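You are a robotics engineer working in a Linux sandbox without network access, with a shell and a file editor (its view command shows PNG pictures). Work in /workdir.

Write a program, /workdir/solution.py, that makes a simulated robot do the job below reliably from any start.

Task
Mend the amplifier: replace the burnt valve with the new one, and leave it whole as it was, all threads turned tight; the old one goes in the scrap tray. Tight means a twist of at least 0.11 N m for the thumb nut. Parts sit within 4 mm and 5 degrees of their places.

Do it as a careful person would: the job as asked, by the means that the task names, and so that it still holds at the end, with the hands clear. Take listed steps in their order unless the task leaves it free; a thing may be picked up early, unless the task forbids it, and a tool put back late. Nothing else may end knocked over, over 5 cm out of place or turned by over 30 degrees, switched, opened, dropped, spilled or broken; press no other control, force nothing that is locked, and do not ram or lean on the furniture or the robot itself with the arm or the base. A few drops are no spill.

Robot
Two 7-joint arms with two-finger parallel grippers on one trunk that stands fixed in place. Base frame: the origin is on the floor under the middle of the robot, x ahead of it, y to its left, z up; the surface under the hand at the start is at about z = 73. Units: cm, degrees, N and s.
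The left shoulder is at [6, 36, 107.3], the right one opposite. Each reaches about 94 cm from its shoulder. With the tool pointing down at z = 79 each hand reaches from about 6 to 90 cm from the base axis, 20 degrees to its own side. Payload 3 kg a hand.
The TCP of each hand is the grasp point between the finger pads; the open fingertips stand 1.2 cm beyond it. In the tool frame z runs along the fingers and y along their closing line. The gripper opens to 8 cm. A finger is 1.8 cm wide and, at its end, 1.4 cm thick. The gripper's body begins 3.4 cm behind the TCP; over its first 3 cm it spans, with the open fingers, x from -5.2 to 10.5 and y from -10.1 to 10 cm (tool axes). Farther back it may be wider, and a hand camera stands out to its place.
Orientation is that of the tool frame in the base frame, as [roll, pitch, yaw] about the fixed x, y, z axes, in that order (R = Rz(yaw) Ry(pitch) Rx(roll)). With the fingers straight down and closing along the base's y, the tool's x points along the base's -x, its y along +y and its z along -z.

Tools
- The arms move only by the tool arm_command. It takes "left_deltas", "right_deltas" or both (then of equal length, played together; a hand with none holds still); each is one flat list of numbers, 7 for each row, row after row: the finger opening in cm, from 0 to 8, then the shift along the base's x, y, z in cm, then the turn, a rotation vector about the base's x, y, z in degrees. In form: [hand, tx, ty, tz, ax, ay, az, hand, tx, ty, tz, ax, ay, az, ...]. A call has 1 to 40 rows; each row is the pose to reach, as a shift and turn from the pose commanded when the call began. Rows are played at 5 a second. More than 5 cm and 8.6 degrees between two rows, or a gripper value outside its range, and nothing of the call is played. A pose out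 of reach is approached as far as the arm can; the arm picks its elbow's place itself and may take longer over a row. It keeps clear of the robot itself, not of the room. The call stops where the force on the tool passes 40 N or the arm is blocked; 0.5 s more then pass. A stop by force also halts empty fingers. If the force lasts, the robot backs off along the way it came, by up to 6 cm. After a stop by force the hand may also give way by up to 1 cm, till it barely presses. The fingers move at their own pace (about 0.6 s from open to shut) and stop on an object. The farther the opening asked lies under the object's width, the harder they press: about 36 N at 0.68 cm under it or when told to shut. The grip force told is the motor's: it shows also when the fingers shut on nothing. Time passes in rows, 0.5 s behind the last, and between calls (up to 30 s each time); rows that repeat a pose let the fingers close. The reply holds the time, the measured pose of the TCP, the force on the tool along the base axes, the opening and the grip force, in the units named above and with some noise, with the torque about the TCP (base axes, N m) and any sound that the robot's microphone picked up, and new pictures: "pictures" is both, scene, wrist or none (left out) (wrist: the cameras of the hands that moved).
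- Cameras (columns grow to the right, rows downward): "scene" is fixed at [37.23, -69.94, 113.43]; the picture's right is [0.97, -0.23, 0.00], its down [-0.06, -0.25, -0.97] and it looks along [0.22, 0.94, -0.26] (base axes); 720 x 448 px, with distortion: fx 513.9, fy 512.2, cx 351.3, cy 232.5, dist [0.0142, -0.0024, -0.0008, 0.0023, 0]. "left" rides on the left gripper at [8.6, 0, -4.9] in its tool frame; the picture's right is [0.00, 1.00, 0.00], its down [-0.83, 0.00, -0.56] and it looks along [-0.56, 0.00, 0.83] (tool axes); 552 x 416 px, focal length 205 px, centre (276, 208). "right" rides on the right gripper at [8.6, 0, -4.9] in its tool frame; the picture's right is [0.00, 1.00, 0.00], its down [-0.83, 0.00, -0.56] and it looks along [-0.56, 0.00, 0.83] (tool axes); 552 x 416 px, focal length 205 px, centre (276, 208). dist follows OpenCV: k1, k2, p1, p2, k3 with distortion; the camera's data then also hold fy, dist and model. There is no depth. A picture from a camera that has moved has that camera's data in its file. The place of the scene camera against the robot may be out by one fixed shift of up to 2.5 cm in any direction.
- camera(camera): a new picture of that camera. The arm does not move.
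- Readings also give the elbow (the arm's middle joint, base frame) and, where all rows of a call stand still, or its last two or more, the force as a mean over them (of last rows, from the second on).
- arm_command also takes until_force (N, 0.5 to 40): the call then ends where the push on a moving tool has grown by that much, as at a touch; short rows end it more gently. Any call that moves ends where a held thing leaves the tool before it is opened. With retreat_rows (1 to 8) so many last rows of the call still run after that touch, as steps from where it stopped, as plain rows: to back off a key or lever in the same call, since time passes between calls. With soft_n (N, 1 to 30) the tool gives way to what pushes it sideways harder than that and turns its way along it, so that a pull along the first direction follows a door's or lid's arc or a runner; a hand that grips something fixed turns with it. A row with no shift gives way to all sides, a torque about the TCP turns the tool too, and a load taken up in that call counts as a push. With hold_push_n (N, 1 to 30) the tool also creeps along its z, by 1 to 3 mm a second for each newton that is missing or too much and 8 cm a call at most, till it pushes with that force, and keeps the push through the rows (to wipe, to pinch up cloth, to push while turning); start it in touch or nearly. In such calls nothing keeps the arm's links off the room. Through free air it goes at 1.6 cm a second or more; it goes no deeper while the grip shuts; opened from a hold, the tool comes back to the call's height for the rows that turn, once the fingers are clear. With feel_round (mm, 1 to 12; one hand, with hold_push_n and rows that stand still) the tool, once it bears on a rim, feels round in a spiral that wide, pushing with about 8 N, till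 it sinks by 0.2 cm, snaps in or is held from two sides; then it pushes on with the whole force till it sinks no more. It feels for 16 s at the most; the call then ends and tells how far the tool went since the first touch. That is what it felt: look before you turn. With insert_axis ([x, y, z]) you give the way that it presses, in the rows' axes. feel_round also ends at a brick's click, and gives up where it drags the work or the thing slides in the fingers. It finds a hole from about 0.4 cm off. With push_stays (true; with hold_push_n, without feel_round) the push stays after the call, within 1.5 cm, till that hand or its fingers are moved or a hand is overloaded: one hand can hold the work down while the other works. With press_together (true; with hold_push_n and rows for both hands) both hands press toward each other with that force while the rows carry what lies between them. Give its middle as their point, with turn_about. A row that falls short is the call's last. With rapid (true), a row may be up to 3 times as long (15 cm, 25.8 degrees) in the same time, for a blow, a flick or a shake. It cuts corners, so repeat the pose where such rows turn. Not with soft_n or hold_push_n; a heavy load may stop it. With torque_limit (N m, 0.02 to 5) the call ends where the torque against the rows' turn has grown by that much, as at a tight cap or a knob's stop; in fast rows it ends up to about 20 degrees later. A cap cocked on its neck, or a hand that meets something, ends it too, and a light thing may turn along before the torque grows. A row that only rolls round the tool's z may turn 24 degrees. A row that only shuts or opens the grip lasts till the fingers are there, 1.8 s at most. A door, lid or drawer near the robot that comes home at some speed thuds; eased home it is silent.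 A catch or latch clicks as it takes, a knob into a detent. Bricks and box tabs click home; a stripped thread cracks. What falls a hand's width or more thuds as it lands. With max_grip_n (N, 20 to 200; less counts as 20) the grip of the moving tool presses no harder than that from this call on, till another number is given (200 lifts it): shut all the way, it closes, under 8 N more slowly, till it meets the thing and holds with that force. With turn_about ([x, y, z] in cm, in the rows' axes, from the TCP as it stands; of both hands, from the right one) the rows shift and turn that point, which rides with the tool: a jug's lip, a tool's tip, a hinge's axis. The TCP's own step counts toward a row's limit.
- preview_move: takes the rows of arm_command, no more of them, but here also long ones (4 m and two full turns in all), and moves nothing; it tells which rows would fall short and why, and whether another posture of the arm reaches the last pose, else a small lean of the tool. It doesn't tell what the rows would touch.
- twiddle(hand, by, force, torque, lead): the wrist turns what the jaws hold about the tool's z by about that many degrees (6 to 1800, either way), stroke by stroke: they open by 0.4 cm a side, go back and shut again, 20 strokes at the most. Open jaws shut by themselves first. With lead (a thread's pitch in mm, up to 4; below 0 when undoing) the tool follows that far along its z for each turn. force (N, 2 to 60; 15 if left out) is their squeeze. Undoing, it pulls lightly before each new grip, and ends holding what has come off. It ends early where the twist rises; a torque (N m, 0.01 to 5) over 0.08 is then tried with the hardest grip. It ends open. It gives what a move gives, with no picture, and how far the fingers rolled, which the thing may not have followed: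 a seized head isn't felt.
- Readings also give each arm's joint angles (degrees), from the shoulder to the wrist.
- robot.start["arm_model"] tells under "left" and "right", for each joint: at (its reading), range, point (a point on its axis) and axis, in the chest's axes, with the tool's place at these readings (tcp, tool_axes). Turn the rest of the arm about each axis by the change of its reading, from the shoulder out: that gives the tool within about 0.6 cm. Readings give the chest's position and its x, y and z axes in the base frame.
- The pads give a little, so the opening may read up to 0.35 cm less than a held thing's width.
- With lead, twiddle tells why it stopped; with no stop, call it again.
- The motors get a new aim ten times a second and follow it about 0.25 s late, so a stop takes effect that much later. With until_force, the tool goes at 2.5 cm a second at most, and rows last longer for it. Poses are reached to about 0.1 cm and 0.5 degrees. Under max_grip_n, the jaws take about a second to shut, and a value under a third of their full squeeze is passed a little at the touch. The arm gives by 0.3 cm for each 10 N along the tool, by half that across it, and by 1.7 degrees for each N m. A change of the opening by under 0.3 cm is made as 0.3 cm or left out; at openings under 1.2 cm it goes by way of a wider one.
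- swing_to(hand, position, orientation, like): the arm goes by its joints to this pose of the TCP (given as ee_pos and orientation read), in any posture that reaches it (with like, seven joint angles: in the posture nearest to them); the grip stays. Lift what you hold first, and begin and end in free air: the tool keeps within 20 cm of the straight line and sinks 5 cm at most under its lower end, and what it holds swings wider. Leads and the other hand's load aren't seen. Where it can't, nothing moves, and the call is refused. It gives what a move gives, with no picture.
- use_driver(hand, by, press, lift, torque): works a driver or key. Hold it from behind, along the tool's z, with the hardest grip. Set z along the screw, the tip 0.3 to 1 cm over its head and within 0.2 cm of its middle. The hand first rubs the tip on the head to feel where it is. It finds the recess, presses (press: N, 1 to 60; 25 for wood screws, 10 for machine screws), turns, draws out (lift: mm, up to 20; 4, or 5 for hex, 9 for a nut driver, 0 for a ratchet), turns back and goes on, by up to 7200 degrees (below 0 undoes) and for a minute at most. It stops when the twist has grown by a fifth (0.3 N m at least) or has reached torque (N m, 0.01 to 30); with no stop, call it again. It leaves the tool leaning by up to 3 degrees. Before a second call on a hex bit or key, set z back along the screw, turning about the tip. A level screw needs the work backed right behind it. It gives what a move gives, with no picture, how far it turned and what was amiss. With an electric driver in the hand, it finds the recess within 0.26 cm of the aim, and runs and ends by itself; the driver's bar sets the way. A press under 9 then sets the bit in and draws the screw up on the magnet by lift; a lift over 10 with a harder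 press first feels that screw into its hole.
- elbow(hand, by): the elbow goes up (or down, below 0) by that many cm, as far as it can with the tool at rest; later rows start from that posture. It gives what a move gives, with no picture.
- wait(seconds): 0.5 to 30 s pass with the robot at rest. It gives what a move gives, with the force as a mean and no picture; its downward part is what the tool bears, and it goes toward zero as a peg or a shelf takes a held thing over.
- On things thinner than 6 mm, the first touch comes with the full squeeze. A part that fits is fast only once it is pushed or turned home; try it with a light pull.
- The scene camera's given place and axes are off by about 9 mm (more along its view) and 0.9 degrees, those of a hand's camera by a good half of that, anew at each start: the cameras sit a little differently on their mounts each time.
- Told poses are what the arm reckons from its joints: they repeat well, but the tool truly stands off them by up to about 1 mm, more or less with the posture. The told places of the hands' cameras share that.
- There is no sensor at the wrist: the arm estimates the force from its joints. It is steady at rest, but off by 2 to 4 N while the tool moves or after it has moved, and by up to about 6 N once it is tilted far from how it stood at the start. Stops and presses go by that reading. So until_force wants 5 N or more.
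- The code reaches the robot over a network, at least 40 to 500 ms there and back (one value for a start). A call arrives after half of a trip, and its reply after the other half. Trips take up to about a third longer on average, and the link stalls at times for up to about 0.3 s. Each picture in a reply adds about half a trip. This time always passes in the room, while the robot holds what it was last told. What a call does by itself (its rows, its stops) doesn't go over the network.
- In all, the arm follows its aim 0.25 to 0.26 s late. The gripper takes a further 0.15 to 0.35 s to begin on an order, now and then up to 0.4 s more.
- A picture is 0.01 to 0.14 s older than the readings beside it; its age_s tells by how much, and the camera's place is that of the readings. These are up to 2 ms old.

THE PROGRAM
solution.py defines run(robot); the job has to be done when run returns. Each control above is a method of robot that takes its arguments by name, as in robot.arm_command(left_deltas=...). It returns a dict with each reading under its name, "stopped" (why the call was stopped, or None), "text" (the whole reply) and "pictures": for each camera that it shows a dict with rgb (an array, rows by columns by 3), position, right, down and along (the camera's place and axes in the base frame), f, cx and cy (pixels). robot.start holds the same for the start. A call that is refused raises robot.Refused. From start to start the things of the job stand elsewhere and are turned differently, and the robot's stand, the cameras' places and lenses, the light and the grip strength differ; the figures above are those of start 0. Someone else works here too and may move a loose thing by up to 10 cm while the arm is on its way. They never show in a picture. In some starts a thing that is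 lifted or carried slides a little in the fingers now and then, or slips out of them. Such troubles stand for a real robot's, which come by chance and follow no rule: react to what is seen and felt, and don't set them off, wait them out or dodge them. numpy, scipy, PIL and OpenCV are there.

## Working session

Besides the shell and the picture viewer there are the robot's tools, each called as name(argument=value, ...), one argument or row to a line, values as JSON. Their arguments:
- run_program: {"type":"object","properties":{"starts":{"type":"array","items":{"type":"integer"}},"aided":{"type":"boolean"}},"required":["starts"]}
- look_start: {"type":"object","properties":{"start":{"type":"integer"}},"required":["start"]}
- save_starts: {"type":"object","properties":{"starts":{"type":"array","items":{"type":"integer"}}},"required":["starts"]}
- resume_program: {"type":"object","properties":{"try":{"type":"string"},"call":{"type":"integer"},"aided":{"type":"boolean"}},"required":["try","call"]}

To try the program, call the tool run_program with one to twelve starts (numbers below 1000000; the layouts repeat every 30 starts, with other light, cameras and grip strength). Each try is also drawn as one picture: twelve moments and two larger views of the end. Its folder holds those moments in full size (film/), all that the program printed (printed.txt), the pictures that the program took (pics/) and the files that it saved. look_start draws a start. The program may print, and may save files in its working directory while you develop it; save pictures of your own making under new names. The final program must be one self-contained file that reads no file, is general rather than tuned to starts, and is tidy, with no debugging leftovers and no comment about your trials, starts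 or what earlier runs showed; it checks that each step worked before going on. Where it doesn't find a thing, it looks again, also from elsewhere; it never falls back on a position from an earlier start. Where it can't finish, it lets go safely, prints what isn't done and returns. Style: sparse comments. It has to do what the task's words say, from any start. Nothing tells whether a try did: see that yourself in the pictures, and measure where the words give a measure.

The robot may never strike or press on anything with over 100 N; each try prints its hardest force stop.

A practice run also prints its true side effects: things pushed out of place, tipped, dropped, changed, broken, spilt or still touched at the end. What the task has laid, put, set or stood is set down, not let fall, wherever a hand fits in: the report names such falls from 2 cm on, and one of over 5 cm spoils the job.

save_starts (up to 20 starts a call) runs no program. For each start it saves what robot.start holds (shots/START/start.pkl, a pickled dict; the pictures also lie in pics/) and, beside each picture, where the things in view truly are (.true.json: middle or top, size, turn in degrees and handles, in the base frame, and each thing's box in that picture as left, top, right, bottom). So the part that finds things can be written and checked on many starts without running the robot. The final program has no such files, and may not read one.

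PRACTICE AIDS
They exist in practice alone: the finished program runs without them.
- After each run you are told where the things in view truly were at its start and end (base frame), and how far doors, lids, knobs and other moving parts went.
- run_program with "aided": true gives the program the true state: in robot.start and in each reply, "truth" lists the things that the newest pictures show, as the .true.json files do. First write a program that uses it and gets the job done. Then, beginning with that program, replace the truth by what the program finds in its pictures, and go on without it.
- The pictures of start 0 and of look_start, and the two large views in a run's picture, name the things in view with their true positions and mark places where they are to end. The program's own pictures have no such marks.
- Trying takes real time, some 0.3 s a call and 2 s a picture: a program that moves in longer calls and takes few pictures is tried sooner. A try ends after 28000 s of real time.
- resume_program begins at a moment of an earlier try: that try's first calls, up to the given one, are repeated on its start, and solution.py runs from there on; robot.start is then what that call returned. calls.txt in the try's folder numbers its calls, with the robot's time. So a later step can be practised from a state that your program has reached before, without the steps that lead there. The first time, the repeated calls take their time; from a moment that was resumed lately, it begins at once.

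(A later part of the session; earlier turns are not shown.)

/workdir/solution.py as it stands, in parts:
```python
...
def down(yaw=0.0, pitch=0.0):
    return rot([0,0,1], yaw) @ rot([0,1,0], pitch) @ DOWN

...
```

View /workdir/v/a.png

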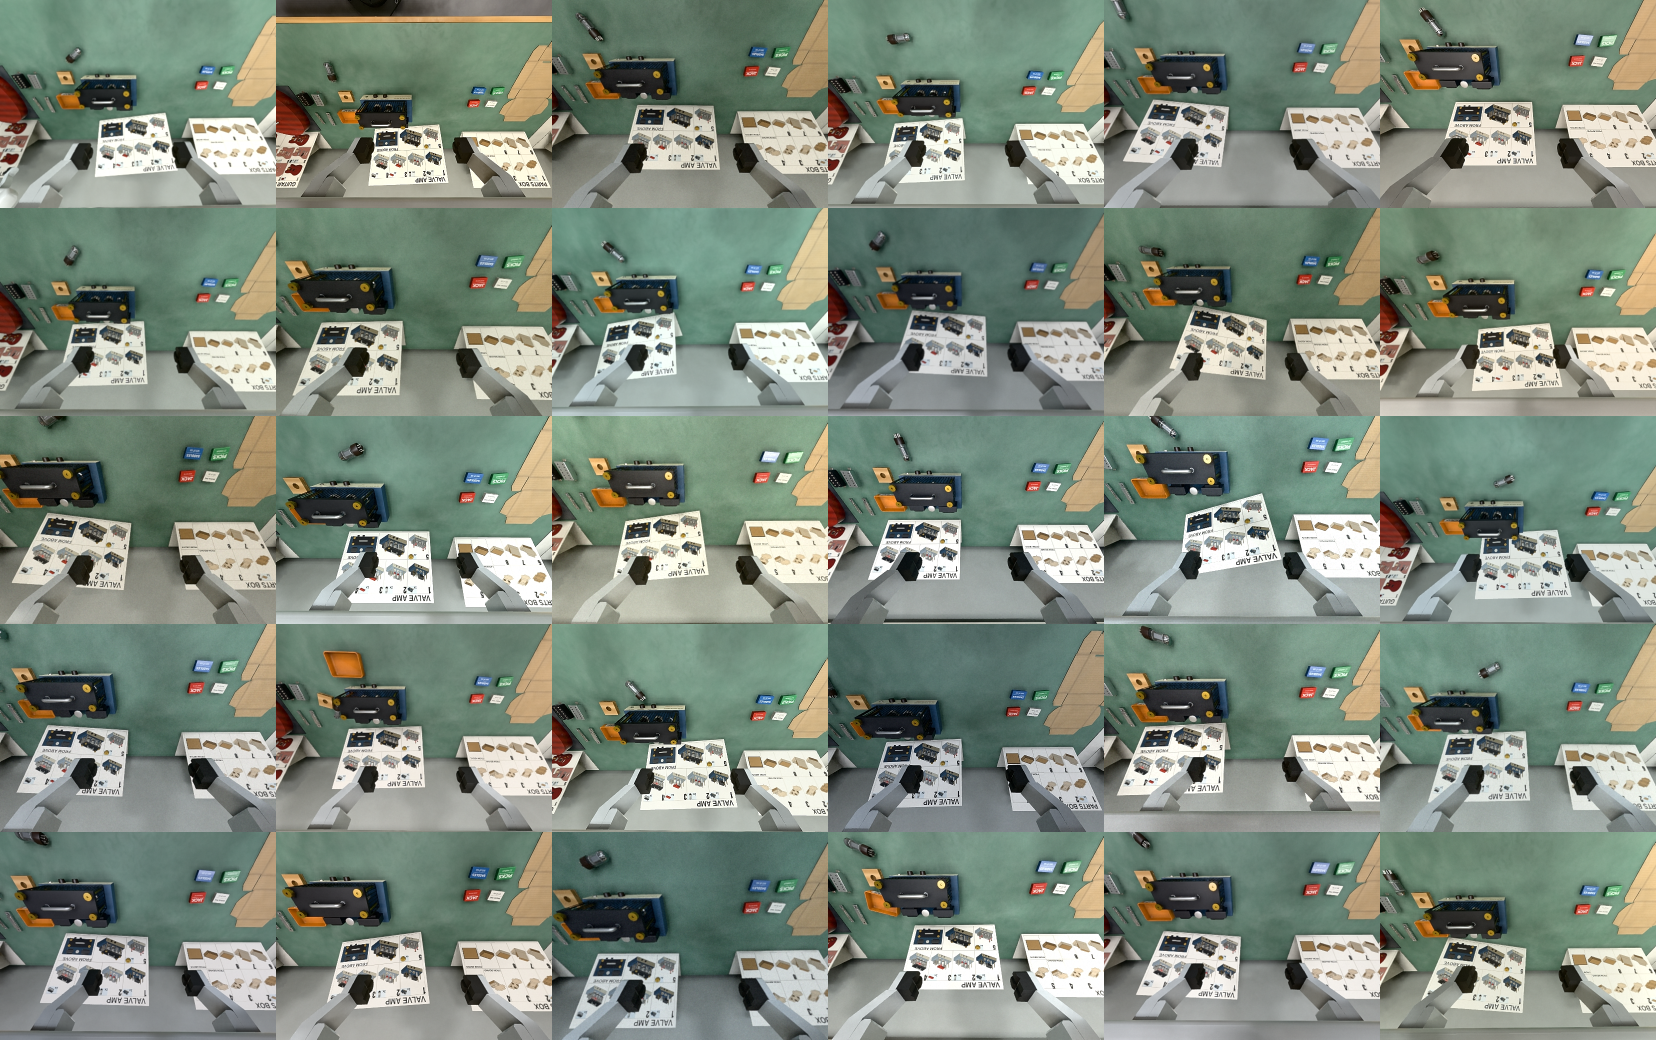

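```bash
mkdir -p /workdir/src && cd /workdir && cat > src/core.py <<'EOF'
"""Replace the amplifier's burnt valve: strip it, swap the valve, rebuild it. Lengths in cm, angles in degrees."""
from itertools import product

import cv2
import numpy as np
from scipy.optimize import least_squares
from scipy.spatial.transform import Rotation

BENCH = 73.0
X, Y, UP = np.eye(3)


class Unfinished(Exception):
    """The job cannot be carried on."""


class Setback(Exception):
    """A step went wrong and may be tried again."""


class Dropped(Setback):
    """What the hand held has left it."""


def spin(axis, degrees):
    return Rotation.from_rotvec(np.radians(degrees) * np.asarray(axis, float)).as_matrix()


def upright(yaw):
    """Fingers down; at yaw 0 they close along y and the camera is on the robot's side."""
    return spin(UP, yaw) @ np.diag([-1.0, 1.0, -1.0])


def heading(v):
    return float(np.degrees(np.arctan2(v[1], v[0])))


def wrap(angle, period=360):
    return (angle + period / 2) % period - period / 2


def level(point, z):
    return np.array([point[0], point[1], z], float)


def apart(a, b):
    return float(np.hypot(a[0] - b[0], a[1] - b[1]))


class Place:
    """A position and yaw on the bench."""

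    def __init__(self, xy, yaw=0.0):
        self.xy, self.yaw = np.array(xy[:2], float), float(yaw)

    def at(self, dx=0.0, dy=0.0, z=0.0):
        return level(self.xy, z) + spin(UP, self.yaw) @ [dx, dy, 0]

    def local(self, points):
        return (np.asarray(points, float) - level(self.xy, 0)) @ spin(UP, self.yaw)


class Arm:
    def __init__(self, robot, side):
        self.robot, self.side = robot, side
        self.sign = 1 if side == "left" else -1
        self.mount = np.zeros(6)
        self.held = None
        self.read(robot.start)
        self.aim, self.aim_rot, self.opening = self.pos, self.rot, min(self.gap, 8.0)

    def read(self, reply):
        self.pos = np.array(reply[self.side + "_ee_pos"], float)
        self.rot = Rotation.from_euler("xyz", reply[self.side + "_orientation"], degrees=True).as_matrix()
        self.gap = reply[self.side + "_finger_gap"]
        self.force = np.array(reply[self.side + "_wrist_force"], float)
        self.joints = np.array(reply[self.side + "_joint angles"], float)
        return reply

    def bearing(self, pos):
        return heading([pos[0] - 6, pos[1] - 36 * self.sign])

    def wrist(self, pos, yaw):
        """About the last joint's angle for an upright hand."""
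        return wrap(self.sign * (yaw - self.bearing(pos)) + 45) - 45

    def easy_yaw(self, pos, yaws):
        return min(yaws, key=lambda yaw: abs(self.wrist(pos, yaw) + 15))

    def play(self, poses, **options):
        rows = []
        for opening, pos, rot in poses:
            turn = Rotation.from_matrix(rot @ self.aim_rot.T).as_rotvec(degrees=True)
            rows += [float(x) for x in (opening, *(pos - self.aim), *turn)]
        reply = self.read(self.robot.arm_command(**{self.side + "_deltas": rows}, pictures="none", **options))
        self.opening, self.aim, self.aim_rot = poses[-1]
        if reply["stopped"] or "hold_push_n" in options:
            self.aim, self.aim_rot = self.pos, self.rot
        if self.held and (self.gap < self.held - 0.6 or "left the" in (reply["stopped"] or "")):
            self.held = None
            raise Dropped("it slipped out of the fingers")
        return reply

    def path(self, pos, rot, step):
        """Rows to a pose, rolling the way that keeps the wrist within its range."""
        rel = self.aim_rot.T @ rot
        quat = Rotation.from_matrix(rel).as_quat()
        roll = np.degrees(2 * np.arctan2(quat[2], quat[3]))
        wrist = self.joints[6] - self.sign * (self.bearing(pos) - self.bearing(self.pos))
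        roll = min(roll + 360.0 * np.arange(-2, 3), key=lambda r: abs(wrist - self.sign * r + 45) + 0.1 * abs(r))
        swing = Rotation.from_matrix(rel @ spin(UP, -roll)).as_rotvec()
        shift, tilt = pos - self.aim, np.degrees(np.linalg.norm(swing))
        per_row = 20 if tilt < 0.01 and np.linalg.norm(shift) < 0.001 else 8
        n = max(1, int(np.ceil(max(np.linalg.norm(shift) / step, np.hypot(tilt, roll) / per_row))))
        return [(self.opening, self.aim + shift * t,
                 self.aim_rot @ Rotation.from_rotvec(swing * t).as_matrix() @ spin(UP, roll * t))
                for t in np.arange(1, n + 1) / n]

    def move(self, pos=None, rot=None, opening=None, step=4.0, **options):
        """Go straight to a pose; gives the reply of the last call."""
        pos = self.aim if pos is None else np.array(pos, float)
        rot = self.aim_rot if rot is None else rot
        if opening is not None:
            self.opening = opening
        rows = self.path(pos, rot, step)
        while len(rows) > 39:
            reply = self.play(rows[:39], **options)
            if reply["stopped"]:
                return reply
            rows = rows[39:]
        return self.play(rows + rows[-1:], **options)

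    def go(self, pos=None, rot=None, opening=None, step=4.0):
        """A move through free air, which has to arrive."""
        reply = self.move(pos, rot, opening, step)
        if reply["stopped"] or np.linalg.norm(self.pos - self.aim) > 1.0:
            self.aim, self.aim_rot = self.pos, self.rot
            raise Setback(f"the {self.side} hand did not arrive: {reply['stopped'] or 'out of reach'}")

    def travel(self, pos, rot, opening=None, over=96.0):
        """Up to a safe height, across, and down."""
        over = max(over, min(pos[2], self.aim[2]))
        if self.aim[2] < over - 0.2:
            self.go(level(self.aim, over), step=3.0)
        self.go(level(pos, max(over, pos[2])), rot, opening)
        if pos[2] < over:
            self.go(pos, step=3.0)

    def trim(self, pos):
        """Take out the sideways error that a move has left."""
        error = level(np.asarray(pos) - self.pos, 0)
        if np.linalg.norm(error) > 0.03:
            self.go(self.aim + error)

    def touch(self, z, force=7.0, step=0.2):
        """Sink to z or to the first touch; gives the height of the touch, or None."""
        reply = self.move(level(self.aim, z), step=step, until_force=force)
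        return self.pos[2] if reply["stopped"] else None

    def grip(self, width, slack=0.35):
        self.play([(max(0.0, width - 1.3), self.aim, self.aim_rot)] * 3)
        if abs(self.gap - width) > slack:
            return False
        self.held = width
        return True

    def release(self, opening):
        self.held = None
        self.play([(opening, self.aim, self.aim_rot)] * 2)

    def picture(self):
        return self.robot.camera(camera=self.side)["pictures"][self.side]

    def rest(self):
        self.travel(np.array([45, 46.0 * self.sign, 108]), upright(0), 8.0)
EOF
cat > src/room.py <<'EOF'


def slab(xs, ys, z):
    """Points spread over a rectangle in the tool's frame."""
    spread = [np.linspace(lo, hi, int((hi - lo) / 0.7) + 2) for lo, hi in (xs, ys)]
    return np.array([(x, y, z) for x, y in product(*spread)])


HAND = np.vstack([slab((-3.1, 3.1), (-10.2, 10.2), -3.4), slab((-3.1, 3.1), (-10.2, 10.2), -9.0),
                  slab((-5.2, -3.1), (-2, 2), -4.5), slab((3.1, 11), (-1.6, 1.6), -4.2),
                  slab((-5.2, 5.2), (-5.2, 5.2), -12.0)])


def fingers(opening):
    one = np.vstack([slab((-0.9, 0.9), (opening / 2, opening / 2 + thick), z)
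                     for z, thick in ((1.2, 1.4), (-0.8, 1.5), (-1.8, 2.0), (-2.8, 2.5))])
    return np.vstack([one, one * [1, -1, 1]])


class Block:
    """An upright box that stands on the bench."""

    def __init__(self, place, xs, ys, top):
        self.place, self.top = place, top
        self.mid, self.half = np.mean([xs, ys], 1), np.ptp([xs, ys], axis=1) / 2

    def distance(self, points):
        p = self.place.local(points)
        out = np.column_stack([np.abs(p[:, :2] - self.mid) - self.half, p[:, 2] - self.top])
        return np.linalg.norm(np.maximum(out, 0), axis=1) + np.minimum(out.max(1), 0)
EOF
cat > src/aided.py <<'EOF'


import json
LOG = open('log.txt', 'w'); META = open('meta.jsonl', 'w')
def log(*a): print(*a, file=LOG, flush=True)
NAMES = ('thumb nut', 'valve cage', 'valve', 'burnt valve', 'scrap tray', 'valve holder', 'valve amp')
class Job:
    def __init__(s, robot):
        s.robot = robot; s.L, s.R = Arm(robot, 'left'), Arm(robot, 'right'); s.n = 0
        s.T = {}; s.note(robot.start); s.parked = []
        s.amp = Place(s.T['valve cage'][0]['centre'])
        log('names', sorted(s.T))
    def note(s, r):
        s.now = {}
        for t in r['truth']: s.now.setdefault(t['name'], []).append(t)
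        s.T.update(s.now)
    def look(s, A, tag, *show):
        r = s.robot.camera(camera=A.side); s.note(r); s.n += 1
        print(json.dumps(dict(n=s.n, tag=tag, side=A.side, pos=A.pos.tolist(), rot=A.rot.tolist(), gap=A.gap, truth=r['truth'])), file=META, flush=True)
        for name in show:
            for t in s.now.get(name, []):
                d = np.array(t.get('centre', t.get('top'))) - A.pos
                if np.linalg.norm(d) < 9 or name != 'thumb nut' and name != 'valve': log(s.n, tag, name, t.get('centre'), 'tool', (A.rot.T @ d).round(1), 'yaw', t['yaw'], 'tilt', t['tilt'], 'gap', A.gap, 'q', A.joints.round().astype(int))
    def near(s, name, p):
        return min(s.now.get(name) or s.T[name], key=lambda t: np.linalg.norm(np.array(t['centre']) - p))
    def blocks(s, skip=()):
        B = [Block(s.amp, (-5.7, 10.8), (-12.6, 12.6), 79.3), Block(s.amp, (-7.5, -5), (-12.6, 12.6), 77.6), Block(s.amp, (-3.6, 10.8), (-10, 10), 90)]
        if 'valve holder' in s.T:
            h = s.T['valve holder'][0]; B.append(Block(Place(h['centre'], h['yaw']), (-3, 3), (-3, 3), 74.8))
        if 'scrap tray' in s.T:
            h = s.T['scrap tray'][0]; P = Place(h['centre'], h['yaw'])
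            B += [Block(P, (-6.25, 6.25), sorted((k * 3.95, k * 4.25)), 76.2) for k in (1, -1)] + [Block(P, sorted((k * 5.95, k * 6.25)), (-4.25, 4.25), 76.2) for k in (1, -1)]
        return B + s.parked
    def clear(s, B, pos, rot, opening):
        pts = np.vstack([HAND, fingers(opening)]) @ rot.T + pos
        return min(min(b.distance(pts).min() for b in B), 3 * (pts[:, 2].min() - BENCH))
    def spot(s, want, radius):
        B = s.blocks(); v = [t for t in s.T['valve'] if t['tilt'] > 10] or [s.lying]
        s.lying = v[0]
        g = np.array([level(want, 73) + [i, j, 0] for i in range(-10, 11) for j in range(-20, 21)]); g = g[g[:, 0] > 39]
        d = np.min([b.distance(g) for b in B] + [np.linalg.norm(g - level(v[0]['centre'], 73), axis=1) - 6], 0)
        g = g[d > radius]
        return g[np.argmin(np.linalg.norm(g - level(want, 73), axis=1))]
    def calibrate(s, A):
        for dy in (12, 28) if A is s.L else (-8, -24):
            A.travel(s.amp.at(-14, dy, 106), upright(0), 8.0); s.look(A, 'survey')
        m = s.amp.at(0, 6 * A.sign, 98)
        for q in (95, 20, -55, -130):
            A.go(m, upright(A.bearing(m) + A.sign * q)); s.look(A, 'calib')
    def strokes(s, A, axis, way, n, z):
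        lo, hi = sorted(A.bearing(axis) + A.sign * q for q in (-130, 100))
        a, b = (lo, hi) if way > 0 else (hi, lo)
        for i in range(n):
            z0, z1 = (np.clip(z + way * 0.08 * 230 / 360 * k, 90.3, 90.82) for k in (i, i + 1))
            t = np.linspace(0, 1, 11)
            rows = [(1.1, level(axis, z0 + (z1 - z0) * u), upright(a + (b - a) * u)) for u in t]; rows += rows[-1:]
            if i < n - 1:
                rows += [(2.8, level(axis, z1), upright(b + (a - b) * u)) for u in t]; rows += rows[-1:]
            r = A.play(rows)
            if r['stopped'] or 'heard' in r['text']: log('stroke', i, r['stopped'], [l for l in r['text'].split('\n') if 'heard' in l])
        log('strokes', A.pos, A.force, A.joints.round())
    def yaw0(s, A, axis, way):
        lo, hi = sorted(A.bearing(axis) + A.sign * q for q in (-130, 100))
        return lo if way > 0 else hi
    def nut_off(s, A, k):
        n = s.amp.at(*k, 89.5); y = s.yaw0(A, n, 1)
        A.travel(level(n, 96), upright(y), 3.2); s.look(A, 'nut_on', 'thumb nut'); n = np.array(s.near('thumb nut', n)['centre'])
        A.go(level(n, 90.3), opening=2.8, step=1.5); log('err', (A.pos - level(n, 90.3)).round(2))
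        s.strokes(A, n, 1, 11, 90.3); A.held = 1.85
        r = A.move(A.aim + 1.5 * UP, step=0.3, until_force=8); log('pull', r['stopped'])
        A.go(level(n, 96)); s.look(A, 'nut_held', 'thumb nut')
        p = s.spot(s.amp.at(-17, k[1] * 1.2 + 8 + k[0]), 3.5)
        A.travel(level(p, 81), upright(0)); s.look(A, 'nut_spot', 'thumb nut')
        A.go(level(p, 75.2), step=2); log('down', A.touch(74.3)); A.release(3.0); A.go(level(p, 81)); s.look(A, 'nut_parked', 'thumb nut')
        s.parked.append(Block(Place(p), (-1, 1), (-1, 1), 74.3)); s.nuts[k] = p
    def nut_on(s, A, k):
        p = s.nuts[k]
        A.travel(level(p, 81), upright(0), 3.2); s.look(A, 'nut_bench', 'thumb nut'); q = np.array(s.near('thumb nut', level(p, 73.6))['centre'])
        if apart(p, q) > 0.5: log('MOVED nut', p, q); A.go(level(q, 81))
        A.go(level(q, 74.45), step=1.5); log('grip', A.grip(1.85), A.gap)
        A.go(level(q, 81)); s.look(A, 'nut_held', 'thumb nut')
        n = s.amp.at(*k, 89.5); y = s.yaw0(A, n, -1)
        A.travel(level(n, 96), upright(y)); s.look(A, 'stud', 'thumb nut')
        A.go(level(n, 92), step=1.5); s.look(A, 'stud2'); z = A.touch(90.6, step=0.15); log('touch', z, A.pos, A.force)
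        if z and z > 91.05:
            r = A.play([(A.opening, A.aim, A.aim_rot)] * 3, hold_push_n=8, feel_round=4); log('feel', r['stopped'], A.pos)
        A.held = None
        s.strokes(A, n, -1, 12, 90.72); A.release(2.8); A.go(level(n, 96)); s.look(A, 'nut_done', 'thumb nut')
    def cage_off(s):
        A = s.L; c = s.amp.at(); A.travel(level(c, 98), upright(-90), 4.0); s.look(A, 'cage_on', 'valve cage')
        A.go(level(c, 91.4), step=1.5); log('grip', A.grip(0.95), A.gap); s.look(A, 'cage_gripped')
        A.go(level(c, 104), step=1.0); s.look(A, 'cage_held', 'valve cage')
        s.cage = p = s.amp.at(-1, 28); A.go(level(p, 104), step=2.5); s.look(A, 'cage_spot', 'valve cage')
        A.go(level(p, 86), step=2); log('down', A.touch(84.9)); A.release(4); A.go(level(p, 92)); s.look(A, 'cage_parked', 'valve cage')
        s.parked.append(Block(Place(p), (-4, 4), (-10, 10), 86))
    def cage_on(s):
        A = s.L; p = s.cage; A.travel(level(p, 92), upright(-90), 4.0); s.look(A, 'cage_bench', 'valve cage'); t = s.T['valve cage'][0]
        if apart(p, t['centre']) > 0.5: log('MOVED cage')
        p = t['centre']; A.go(level(p, 92), upright(t['yaw'])); A.go(level(p, 85.2), step=1.5); log('grip', A.grip(0.95), A.gap)
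        A.go(level(p, 104), step=2); s.look(A, 'cage_held', 'valve cage'); c = s.amp.at()
        A.go(level(c, 104), upright(-90), step=2.5); s.look(A, 'cage_over', 'valve cage')
        log('way', A.touch(93.2, step=0.5)); s.look(A, 'cage_near', 'valve cage'); log('down', A.touch(91.1)); A.release(4); A.go(level(c, 98)); s.look(A, 'cage_done', 'valve cage')
    def damper_off(s):
        A = s.L; c = s.amp.at(0, -1.7); A.travel(level(c, 95), upright(-90), 5.5); s.look(A, 'damper_on'); log(sorted(s.now))
        s.dn = [n for n in s.now if 'damp' in n][0]; s.look(A, 'damper_on', s.dn)
        A.go(level(c, 87.6), step=1.5); log('grip', A.grip(3.96), A.gap)
        A.go(level(c, 95), step=1.0); s.look(A, 'damper_held', s.dn)
        s.damper = p = s.spot(s.amp.at(-16, 30), 7); A.travel(level(p, 82), upright(0)); s.look(A, 'damper_spot', s.dn)
        A.go(level(p, 75), step=2); log('down', A.touch(73.9)); A.release(5.5); A.go(level(p, 83)); s.look(A, 'damper_parked', s.dn)
        s.parked.append(Block(Place(p), (-5, 5), (-2, 2), 74.5))
    def damper_on(s):
        A = s.L; p = s.damper; A.travel(level(p, 83), upright(0), 5.5); s.look(A, 'damper_bench', s.dn); t = s.T[s.dn][0]
        if apart(p, t['centre']) > 0.5: log('MOVED damper')
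        p = t['centre']; A.go(level(p, 83), upright(wrap(t['yaw'], 180))); A.go(level(p, 74.4), step=1.5); log('grip', A.grip(3.96), A.gap)
        A.go(level(p, 83), step=2); s.look(A, 'damper_held', s.dn); c = s.amp.at(0, -1.7)
        A.travel(level(c, 95), upright(-90)); s.look(A, 'damper_over', s.dn)
        A.go(level(c, 89.5), step=1.5); log('down', A.touch(87.3)); A.release(5.5); A.go(level(c, 95)); s.look(A, 'damper_done', s.dn)
    def burnt(s):
        A, S = s.L, s.R; A.travel(s.amp.at(0, -1.7, 96), upright(0), 8.0); s.look(A, 'valves')
        b = s.amp.at(0, -4.6); A.go(level(b, 96), upright(-90), 4.4); s.look(A, 'burnt', 'burnt valve')
        A.go(level(b, 85.55), step=1.5); log('grip', A.grip(2.9), A.gap)
        A.go(level(b, 88), step=0.3); A.go(level(b, 99), step=2); s.look(A, 'burnt_held', 'burnt valve')
        H = np.array([45, 0, 102.]); A.go(H, upright(0)); s.look(A, 'burnt_held', 'burnt valve')
        side = spin(X, 90) @ upright(90); v = H - 4.4 * UP
        S.go(v - 12 * Y, side, 5.0); s.look(S, 'side12', 'burnt valve'); S.go(v - 5 * Y, step=2); s.look(S, 'side5')
        r = S.move(v, step=0.5, until_force=8); log('in', r['stopped'], S.grip(3.1), S.gap)
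        A.release(4.2); A.go(H + 7 * UP, step=1.5); s.look(A, 'top7'); s.look(S, 'side_held', 'burnt valve'); A.go([45, 30, 109])
        S.go(v - 8 * Y); S.go(v - 12 * Y, upright(90)); s.look(S, 'lying_held', 'burnt valve')
        t = s.T['scrap tray'][0]; S.go(level(t['centre'], 96) - 3 * X, upright(0)); s.look(S, 'tray', 'scrap tray'); t = s.T['scrap tray'][0]
        B = s.blocks(); best = None
        for flip, skew, roll, dx, dy, lift in product((0, 180), (0, -10, 10), (0, -10, 10), (0, -1, 1), (0, -0.5, 0.5), (0, 0.6, 1.2)):
            y = t['yaw'] + flip + skew; a = spin(UP, y) @ X
            p = Place(t['centre'], t['yaw']).at(dx, dy, 75.0 + lift) - 2.05 * a; R = spin(a, roll) @ upright(y)
            c = min(s.clear(B, p, R, 3.8), 0.6) - 0.004 * abs(skew) - 0.008 * abs(roll) - 0.2 * lift - 0.05 * abs(dx) - 0.02 * abs(dy) - 0.005 * max(0, abs(S.wrist(p, y) + 15) - 115)
            if best is None or c > best[0]: best = c, p, R, (flip, skew, roll, dx, dy, lift)
        c, p, R, k = best; log('tray', round(c, 2), k)
        S.travel(p + 8 * UP, R); s.look(S, 'tray_over', 'burnt valve', 'scrap tray'); S.go(p + 3.5 * UP); log('down', S.touch(p[2] - 0.15, step=0.3), p); S.release(3.8); S.go(p + 10 * UP, step=1.5); s.look(S, 'tray_done', 'burnt valve')
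    def new(s):
        A, S = s.L, s.R
        for attempt in range(5):
            t = s.lying; c = np.array(t['centre'])
            S.travel(level(c, 96) + 2 * X, upright(0), 8.0); s.look(S, 'find'); S.go(rot=upright(90)); s.look(S, 'find')
            s.lying = t = [t for t in s.T['valve'] if t['tilt'] > 10][0]
            if apart(c, t['centre']) > 0.5: log('MOVED valve', c, t['centre'])
            c = np.array(t['centre']); log(t); h = t['yaw'] - 90; a = spin(UP, h) @ X; B = s.blocks(); best = None
            for along, flip, skew, roll in product((-2.05, -1, 0, 1, 2, 3), (0, 180), range(-40, 41, 10), (0, -12, 12)):
                g = (3.3 + 1.8 * abs(np.sin(np.radians(skew)))) / np.cos(np.radians(skew)) + 1.0
                R = spin(UP, skew) @ spin(a, roll) @ upright(h + flip); p = level(c, 74.55) + along * a - R[:, 2] * (0.7 if roll else 0)
                handy = along == -2.05 and flip == 0 and skew == 0 and roll == 0
                v = min(s.clear(B, p, R, g), 0.7) + 0.25 * handy - 0.004 * abs(skew) - 0.015 * abs(roll) - 0.02 * abs(along) - 0.02 * max(0, abs(S.wrist(p, h + flip + skew) + 35) - 140)
                if best is None or v > best[0]: best = v, p, R, g, handy, (along, flip, skew, roll)
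            v, p, R, g, handy, k = best; log('grasp', round(v, 2), k, round(s.clear(B, p, R, g), 2))
            S.travel(p + 8 * UP, R, g); s.look(S, 'hover', 'valve')
            t2 = [t for t in s.T['valve'] if t['tilt'] > 10][0]
            if apart(c, t2['centre']) > 0.5: log('MOVED valve late', c, t2['centre']); s.lying = t2; continue
            S.go(p + 3.5 * UP); log('down', S.touch(p[2], step=0.4)); log('grip', S.grip(3.05), S.gap); S.go(p + 8 * UP, step=1.5); s.look(S, 'lying_held', 'valve')
            if handy: break
            q = s.spot(s.amp.at(-17, -14), 7); y = 180 * (k[1] == 180)
            R = upright(S.easy_yaw(q, [y + 60])) if 0 else upright(60 if not k[1] else -120)
            S.travel(level(q, 76), R); log('down', S.touch(74.4)); S.release(4.4); S.go(level(q, 83)); s.look(S, 'relaid', 'valve')
            s.lying = [t for t in s.T['valve'] if t['tilt'] > 10][0]
        H = np.array([45, 0, 102.]); side = spin(X, 90) @ upright(90); v = H - 4.4 * UP
        S.travel(v - 12 * Y, upright(90)); S.go(v - 6 * Y, side); S.go(v); s.look(S, 'side_held', 'valve')
        A.travel(H + 7 * UP, upright(0), 4.6); s.look(A, 'top7', 'valve'); A.go(H + 3.8 * UP); s.look(A, 'top4')
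        log('down', A.touch(H[2], step=0.5), A.grip(2.9), A.gap); S.release(4.6); S.go(v - 5 * Y, step=1.5); s.look(S, 'side5'); S.go(v - 12 * Y); s.look(S, 'side12'); s.look(A, 'new_held', 'valve'); S.rest()
        b = s.amp.at(0, -4.6); A.go(level(b, 100), upright(-90)); s.look(A, 'socket', 'valve'); A.go(level(b, 89), step=1.5); s.look(A, 'socket2', 'valve')
        A.go(level(b, 87.5)); z = A.touch(85.3); log('touch', z, A.force)
        r = A.move(level(A.aim, 84.6), step=0.15, until_force=28); log('press', A.pos, A.force, r['stopped'], [l for l in r['text'].split('\n') if 'heard' in l])
        A.move(A.pos); A.release(4.4); A.go(level(b, 96), step=1.5); s.look(A, 'new_done', 'valve')
    def run(s):
        s.nuts = {}
        K = {s.R: [(-2.8, -8.8), (2.8, -8.8)], s.L: [(-2.8, 8.8), (2.8, 8.8)]}
        s.L.rest()
        for A in (s.R, s.L):
            s.calibrate(A)
            for k in K[A]: s.nut_off(A, k)
            if A is s.R: A.rest()
        s.cage_off(); s.damper_off(); s.burnt(); s.new(); s.damper_on(); s.cage_on()
        for A in (s.L, s.R):
            for k in K[A]: s.nut_on(A, k)
            A.rest()

def run(robot):
    old = Arm.play
    def play(self, poses, **o):
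        try: r = old(self, poses, **o)
        except Dropped: log('DROP', self.pos, self.gap); raise
        if r['stopped']: log('  stop', self.side, r['time_s'], self.pos, r['stopped'][:150])
        return r
    Arm.play = play
    rd = Arm.read
    def read(self, r):
        if 'heard' in r['text'] or 'left the' in (r['stopped'] or ''): log('  heard', r['time_s'], r['stopped'], [l for l in r['text'].split('\n') if 'heard' in l])
        return rd(self, r)
    Arm.read = read
    job = Job(robot)
    try: job.run()
    except Setback as e:
        log('SETBACK', e); print('setback', e); robot.wait(seconds=3)
        for A in (job.L, job.R): job.look(A, 'fail', *NAMES)
        robot.camera(camera='scene')
EOF
cat src/core.py src/room.py src/aided.py > solution.py && python3 -c "
import runpy;d=runpy.run_path('solution.py');print((d['spin'](d['X'],90)@d['upright'](90)).round(2))"; rm -f log.txt meta.jsonl
python3 - <<'EOF'
import json
for s,c in ((0,'left'),(25,'right'),(19,'left')):
  for t in json.load(open(f'/workdir/shots/{s}/pics/000_{c}.true.json'))['things']:
    if t['name'] in('valve','scrap tray') : print(t)
EOF
```

```text
[[-0. -1.  0.]
 [-0.  0.  1.]
 [-1.  0. -0.]]
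{'name': 'valve', 'centre': [58.6, 10.2, 83.3], 'size': [3.2, 3.2, 8.8], 'yaw': -90.0, 'tilt': 0, 'foot_top_z': [78.9, 87.6], 'box': [217, 172, 229, 177]}
{'name': 'valve', 'centre': [45.6, -5.2, 74.5], 'size': [3.2, 3.2, 8.8], 'yaw': 46.0, 'tilt': 92, 'foot_top_z': [72.6, 76.5], 'box': [131, 94, 165, 127]}
{'name': 'scrap tray', 'centre': [68.3, -14.0, 74.6], 'size': [12.5, 8.5, 3.2], 'yaw': -90.0, 'tilt': 0, 'foot_top_z': [73.0, 76.2], 'box': [112, 186, 161, 218]}
{'name': 'valve', 'centre': [58.6, 5.2, 83.3], 'size': [3.2, 3.2, 8.8], 'yaw': -90.0, 'tilt': 0, 'foot_top_z': [78.9, 87.6]}
{'name': 'valve', 'centre': [60.1, -12.7, 74.5], 'size': [3.2, 3.2, 8.8], 'yaw': -153.0, 'tilt': 92, 'foot_top_z': [72.6, 76.5], 'box': [333, 144, 378, 178]}
{'name': 'scrap tray', 'centre': [68.3, -19.0, 74.6], 'size': [12.5, 8.5, 3.2], 'yaw': -90.0, 'tilt': 0, 'foot_top_z': [73.0, 76.2], 'box': [289, 177, 351, 217]}
{'name': 'valve', 'centre': [58.6, 0.2, 83.3], 'size': [3.2, 3.2, 8.8], 'yaw': -90.0, 'tilt': 0, 'foot_top_z': [78.9, 87.6]}
{'name': 'valve', 'centre': [66.2, -23.6, 74.5], 'size': [3.2, 3.2, 8.8], 'yaw': 61.0, 'tilt': 92, 'foot_top_z': [72.3, 76.8], 'box': [115, 161, 130, 190]}
```

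```bash
cd /workdir && python3 - <<'EOF'
s=open('src/aided.py').read()
s=s.replace("r = s.robot.camera(camera=A.side); s.note(r); s.n += 1","r = s.robot.camera(camera=A.side); s.note(r); s.n += 1; s.pic = r['pictures'][A.side]")
s=s.replace("h = t['yaw'] - 90; a = spin(UP, h) @ X;","h = max((t['yaw'] - 90, t['yaw'] + 90), key=lambda h: s.brown(c - 2.05 * spin(UP, h) @ X)); a = spin(UP, h) @ X;")
s=s.replace("    def near(s,","""    def brown(s, p):
        P = s.pic; q = np.array([P['right'], P['down'], P['along']]) @ (p - P['position']); u = (np.array([P['cx'], P['cy']]) + P['f'] * q[:2] / q[2]).round().astype(int)
        w = P['rgb'][u[1] - 4:u[1] + 5, u[0] - 4:u[0] + 5].reshape(-1, 3).astype(float) + 5
        return np.median(w[:, 0] / w[:, 1])
    def near(s,""")
open('src/aided.py','w').write(s)
EOF
cat src/core.py src/room.py src/aided.py > solution.py; python3 -m py_compile solution.py && echo ok
```

```text
ok
```

run_program(
  starts=[0,19,25,10],
  aided=true,
)

```text
start 0: the program ran to its end; ended at 997 s after 409 calls; force stops 0; side effects: none; picture: runs/015_start0/film.png
truly, at the start (base frame, cm): valve cage middle [58.6, 9.0, 85.5], turned -90.0 degrees; valve middle [58.6, 10.2, 83.3], turned -90.0 degrees; valve middle [45.6, -5.2, 74.5], turned 46.0 degrees; thumb nut middle [55.8, 17.8, 89.5], turned -90.0 degrees; thumb nut middle [61.4, 17.8, 89.5], turned -90.0 degrees; thumb nut middle [55.8, 0.2, 89.5], turned -90.0 degrees; thumb nut middle [61.4, 0.2, 89.5], turned -90.0 degrees; burnt valve middle [58.6, 4.4, 83.3], turned -90.0 degrees; scrap top [68.3, -14.0, 73.4], turned -90.0 degrees; scrap tray middle [68.3, -14.0, 74.6], turned -90.0 degrees; valve holder middle [55.3, -12.5, 73.9], turned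 -90.0 degrees; tailpiece middle [71.3, -28.0, 73.7], turned -93.0 degrees; covered pickup middle [56.8, -27.3, 74.2], turned -94.0 degrees; valve amp middle [61.1, 9.0, 81.4], turned -90.0 degrees; guitar bridge middle [70.8, -34.5, 73.6], turned -86.0 degrees; open-coil pickup middle [56.8, -34.5, 74.2], turned -87.0 degrees
truly, at the end (base frame, cm): valve cage middle [58.6, 8.9, 85.5], turned -90.0 degrees; valve middle [58.5, 10.2, 83.3], turned -90.0 degrees; valve middle [58.5, 4.4, 83.3], turned -171.0 degrees; thumb nut middle [55.7, 17.8, 89.5], turned -107.0 degrees; thumb nut middle [61.3, 17.8, 89.5], turned -112.0 degrees; thumb nut middle [55.7, 0.2, 89.5], turned -121.0 degrees; thumb nut middle [61.3, 0.2, 89.5], turned -108.0 degrees; burnt valve middle [68.5, -13.9, 74.9], turned 0.0 degrees; scrap top [68.3, -14.0, 73.4], turned -90.0 degrees; saddle box middle [52.1, 55.0, 73.8], turned -94.0 degrees; open-coil pickup middle [56.8, -34.5, 74.2], turned -87.0 degrees; jack box middle [59.7, 54.8, 73.9], turned -87.0 degrees; pick tin middle [52.3, 64.5, 73.8], turned -85.0 degrees; covered pickup middle [56.8, -27.3, 74.2], turned -94.0 degrees; guitar body middle [65.7, -63.0, 77.0], turned -90.0 degrees; pin box middle [59.9, 64.2, 73.8], turned -96.0 degrees
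truly, parts that move: brown parts box right side turns from 90 (shut) to 0 (open) degrees: 0 at the start, 0 to 0 on the way, 0 at the end; brown parts box right back ear turns from 90 (shut) to 0 (open) degrees: 0 at the start, 0 to 0 on the way, 0 at the end; brown parts box right front ear turns from 90 (shut) to 0 (open) degrees: -0 at the start, -0 to -0 on the way, -0 at the end

start 19: the program ran to its end; ended at 371 s after 126 calls; force stops 0; side effects: none; picture: runs/015_start19/film.png
truly, at the start (base frame, cm): valve cage middle [58.6, -1.0, 85.5], turned -90.0 degrees; valve middle [58.6, 0.2, 83.3], turned -90.0 degrees; valve middle [66.2, -23.6, 74.5], turned 61.0 degrees; thumb nut middle [55.8, 7.8, 89.5], turned -90.0 degrees; thumb nut middle [61.4, 7.8, 89.5], turned -90.0 degrees; thumb nut middle [55.8, -9.8, 89.5], turned -90.0 degrees; thumb nut middle [61.4, -9.8, 89.5], turned -90.0 degrees; burnt valve middle [58.6, -5.6, 83.3], turned -90.0 degrees; scrap top [46.2, -11.8, 73.4], turned 89.0 degrees; valve holder middle [61.1, -27.2, 73.9], turned -109.0 degrees; covered pickup middle [56.8, -37.3, 74.2], turned -94.0 degrees; open-coil pickup middle [56.8, -44.5, 74.2], turned -87.0 degrees; valve amp middle [61.2, -1.0, 81.4], turned -90.0 degrees; tailpiece middle [71.3, -38.0, 73.7], turned -93.0 degrees
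truly, at the end (base frame, cm): valve cage middle [58.6, -1.0, 85.5], turned -90.0 degrees; valve middle [58.6, 0.2, 83.3], turned -90.0 degrees; valve middle [66.2, -23.6, 74.5], turned 61.0 degrees; thumb nut middle [41.5, 14.6, 73.6], turned -146.0 degrees; thumb nut middle [49.5, -3.8, 74.0], turned -24.0 degrees; thumb nut middle [39.6, -2.3, 73.6], turned 124.0 degrees; thumb nut middle [43.6, 1.3, 73.6], turned 111.0 degrees; burnt valve middle [58.6, -5.6, 83.3], turned -90.0 degrees; scrap top [46.2, -12.2, 73.4], turned 87.0 degrees; valve amp middle [61.1, -1.0, 81.4], turned -90.0 degrees; scrap tray middle [46.2, -12.2, 74.6], turned 87.0 degrees; open-coil pickup middle [56.8, -44.5, 74.2], turned -87.0 degrees; covered pickup middle [56.8, -37.3, 74.2], turned -94.0 degrees; saddle box middle [52.1, 45.0, 73.8], turned -94.0 degrees; jack box middle [59.7, 44.8, 73.9], turned -87.0 degrees; valve holder middle [61.1, -27.2, 73.9], turned -109.0 degrees
truly, parts that move: brown parts box right side turns from 90 (shut) to 0 (open) degrees: 0 at the start, 0 to 0 on the way, 0 at the end; brown parts box right back ear turns from 90 (shut) to 0 (open) degrees: 0 at the start, 0 to 0 on the way, 0 at the end; brown parts box right front ear turns from 90 (shut) to 0 (open) degrees: -0 at the start, -0 to -0 on the way, -0 at the end
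setback it slipped out of the fingers

start 25: the program crashed; ended at 1020 s after 444 calls; force stops 1, the hardest at 40 N; side effects: va amp was pushed out of place; va amp is still touched; va cage is still touched; picture: runs/015_start25/film.png
truly, at the start (base frame, cm): valve cage middle [58.6, 4.0, 85.5], turned -90.0 degrees; valve middle [58.6, 5.2, 83.3], turned -90.0 degrees; valve middle [60.1, -12.7, 74.5], turned -153.0 degrees; thumb nut middle [55.8, 12.8, 89.5], turned -90.0 degrees; thumb nut middle [61.4, 12.8, 89.5], turned -90.0 degrees; thumb nut middle [55.8, -4.8, 89.5], turned -90.0 degrees; thumb nut middle [61.4, -4.8, 89.5], turned -90.0 degrees; burnt valve middle [58.6, -0.6, 83.3], turned -90.0 degrees; scrap top [68.3, -19.0, 73.4], turned -90.0 degrees; covered pickup middle [56.8, -32.3, 74.2], turned -94.0 degrees; valve holder middle [55.3, -17.5, 73.9], turned -90.0 degrees; open-coil pickup middle [56.8, -39.5, 74.2], turned -87.0 degrees; scrap tray middle [68.3, -19.0, 74.6], turned -90.0 degrees; tailpiece middle [71.3, -33.0, 73.7], turned -93.0 degrees; guitar bridge middle [70.8, -39.5, 73.6], turned -86.0 degrees; valve amp middle [61.2, 4.0, 81.4], turned -90.0 degrees
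truly, at the end (base frame, cm): valve damper middle [54.0, -0.3, 84.5], turned -98.0 degrees; valve cage middle [54.2, 1.4, 85.9], turned -97.0 degrees; valve middle [54.3, 2.6, 83.3], turned -98.0 degrees; valve middle [59.4, -15.2, 74.5], turned -134.0 degrees; thumb nut middle [52.6, 10.6, 89.6], turned 15.0 degrees; thumb nut middle [58.2, 9.8, 89.6], turned 31.0 degrees; thumb nut middle [52.5, -7.3, 90.2], turned 61.0 degrees; thumb nut middle [41.7, 4.3, 73.6], turned 118.0 degrees; burnt valve middle [68.4, -18.4, 75.0], turned 0.0 degrees; scrap top [67.5, -18.5, 73.4], turned -89.0 degrees; valve amp middle [56.7, 1.1, 81.4], turned -98.0 degrees; valve holder middle [54.5, -18.4, 73.9], turned -91.0 degrees; scrap tray middle [67.5, -18.5, 74.6], turned -89.0 degrees; covered pickup middle [56.8, -32.3, 74.2], turned -94.0 degrees; saddle box middle [52.1, 50.0, 73.8], turned -94.0 degrees; tailpiece middle [71.3, -33.0, 73.7], turned -93.0 degrees
truly, parts that move: brown parts box right side turns from 90 (shut) to 0 (open) degrees: 0 at the start, 0 to 0 on the way, 0 at the end; brown parts box right back ear turns from 90 (shut) to 0 (open) degrees: 0 at the start, 0 to 0 on the way, 0 at the end; brown parts box right front ear turns from 90 (shut) to 0 (open) degrees: -0 at the start, -0 to -0 on the way, -0 at the end
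Traceback (most recent call last):
  File "solution.py", line 406, in run
    try: job.run()
         ~~~~~~~^^
  File "solution.py", line 389, in run
    for k in K[A]: s.nut_on(A, k)
                   ~~~~~~~~^^^^^^
  File "solution.py", line 297, in nut_on
    s.strokes(A, n, -1, 12, 90.72); A.release(2.8); A.go(level(n, 96)); s.look(A, 'nut_done', 'thumb nut')
    ~~~~~~~~~^^^^^^^^^^^^^^^^^^^^^
  File "solution.py", line 268, in strokes
    r = A.play(rows)
  File "solution.py", line 395, in play
    try: r = old(self, poses, **o)
             ~~~^^^^^^^^^^^^^^^^^^
  File "solution.py", line 95, in play
    reply = self.read(self.robot.arm_command(**{self.side + "_deltas": rows}, pictures="none", **options))
                      ~~~~~~~~~~~~~~~~~~~~~~^^^^^^^^^^^^^^^^^^^^^^^^^^^^^^^^^^^^^^^^^^^^^^^^^^^^^^^^^^^^^
Refused: row 1 steps farther than a row can; nothing moved

start 10: the program ran to its end; ended at 589 s after 269 calls; force stops 0; side effects: va damper is still touched; picture: runs/015_start10/film.png
truly, at the start (base frame, cm): valve damper middle [68.6, -2.7, 87.3], turned -90.0 degrees; valve cage middle [68.6, -1.0, 85.5], turned -90.0 degrees; valve middle [68.6, 0.2, 83.3], turned -90.0 degrees; valve middle [58.6, -19.1, 74.5], turned -177.0 degrees; thumb nut middle [65.8, 7.8, 89.5], turned -90.0 degrees; thumb nut middle [71.4, 7.8, 89.5], turned -90.0 degrees; thumb nut middle [65.8, -9.8, 89.5], turned -90.0 degrees; thumb nut middle [71.4, -9.8, 89.5], turned -90.0 degrees; burnt valve middle [68.6, -5.6, 83.3], turned -90.0 degrees; scrap top [78.3, -24.0, 73.4], turned -90.0 degrees; valve holder middle [65.3, -22.5, 73.9], turned -90.0 degrees; valve amp middle [71.2, -1.0, 81.4], turned -90.0 degrees
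truly, at the end (base frame, cm): valve damper middle [53.7, 36.5, 73.7], turned 35.0 degrees; valve cage middle [67.6, 27.0, 79.3], turned -90.0 degrees; valve middle [68.5, 0.2, 83.3], turned -90.0 degrees; valve middle [68.5, -5.6, 83.4], turned -175.0 degrees; thumb nut middle [51.5, 14.7, 73.6], turned -155.0 degrees; thumb nut middle [51.5, 20.3, 73.6], turned -163.0 degrees; thumb nut middle [51.5, -6.4, 73.6], turned 125.0 degrees; thumb nut middle [51.5, -0.8, 73.6], turned 133.0 degrees; burnt valve middle [78.1, -24.0, 74.9], turned 0.0 degrees; scrap top [78.3, -24.0, 73.4], turned -90.0 degrees; saddle box middle [62.1, 45.0, 73.8], turned -94.0 degrees; jack box middle [69.7, 44.8, 73.9], turned -87.0 degrees; pin box middle [69.9, 54.2, 73.8], turned -96.0 degrees; brown parts box right side middle [54.9, 63.9, 73.1], turned to 0.0 degrees (shut 90.0, open 0.0); valve amp middle [71.1, -1.0, 81.4], turned -90.0 degrees; brown parts box right front ear middle [45.4, 63.9, 73.1], turned to -0.0 degrees (shut 90.0, open 0.0)
truly, parts that move: brown parts box right front ear turns from 90 (shut) to 0 (open) degrees: -0 at the start, -0 to -0 on the way, -0 at the end; brown parts box right side turns from 90 (shut) to 0 (open) degrees: 0 at the start, 0 to 0 on the way, 0 at the end
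setback the left hand did not arrive: out of reach
```

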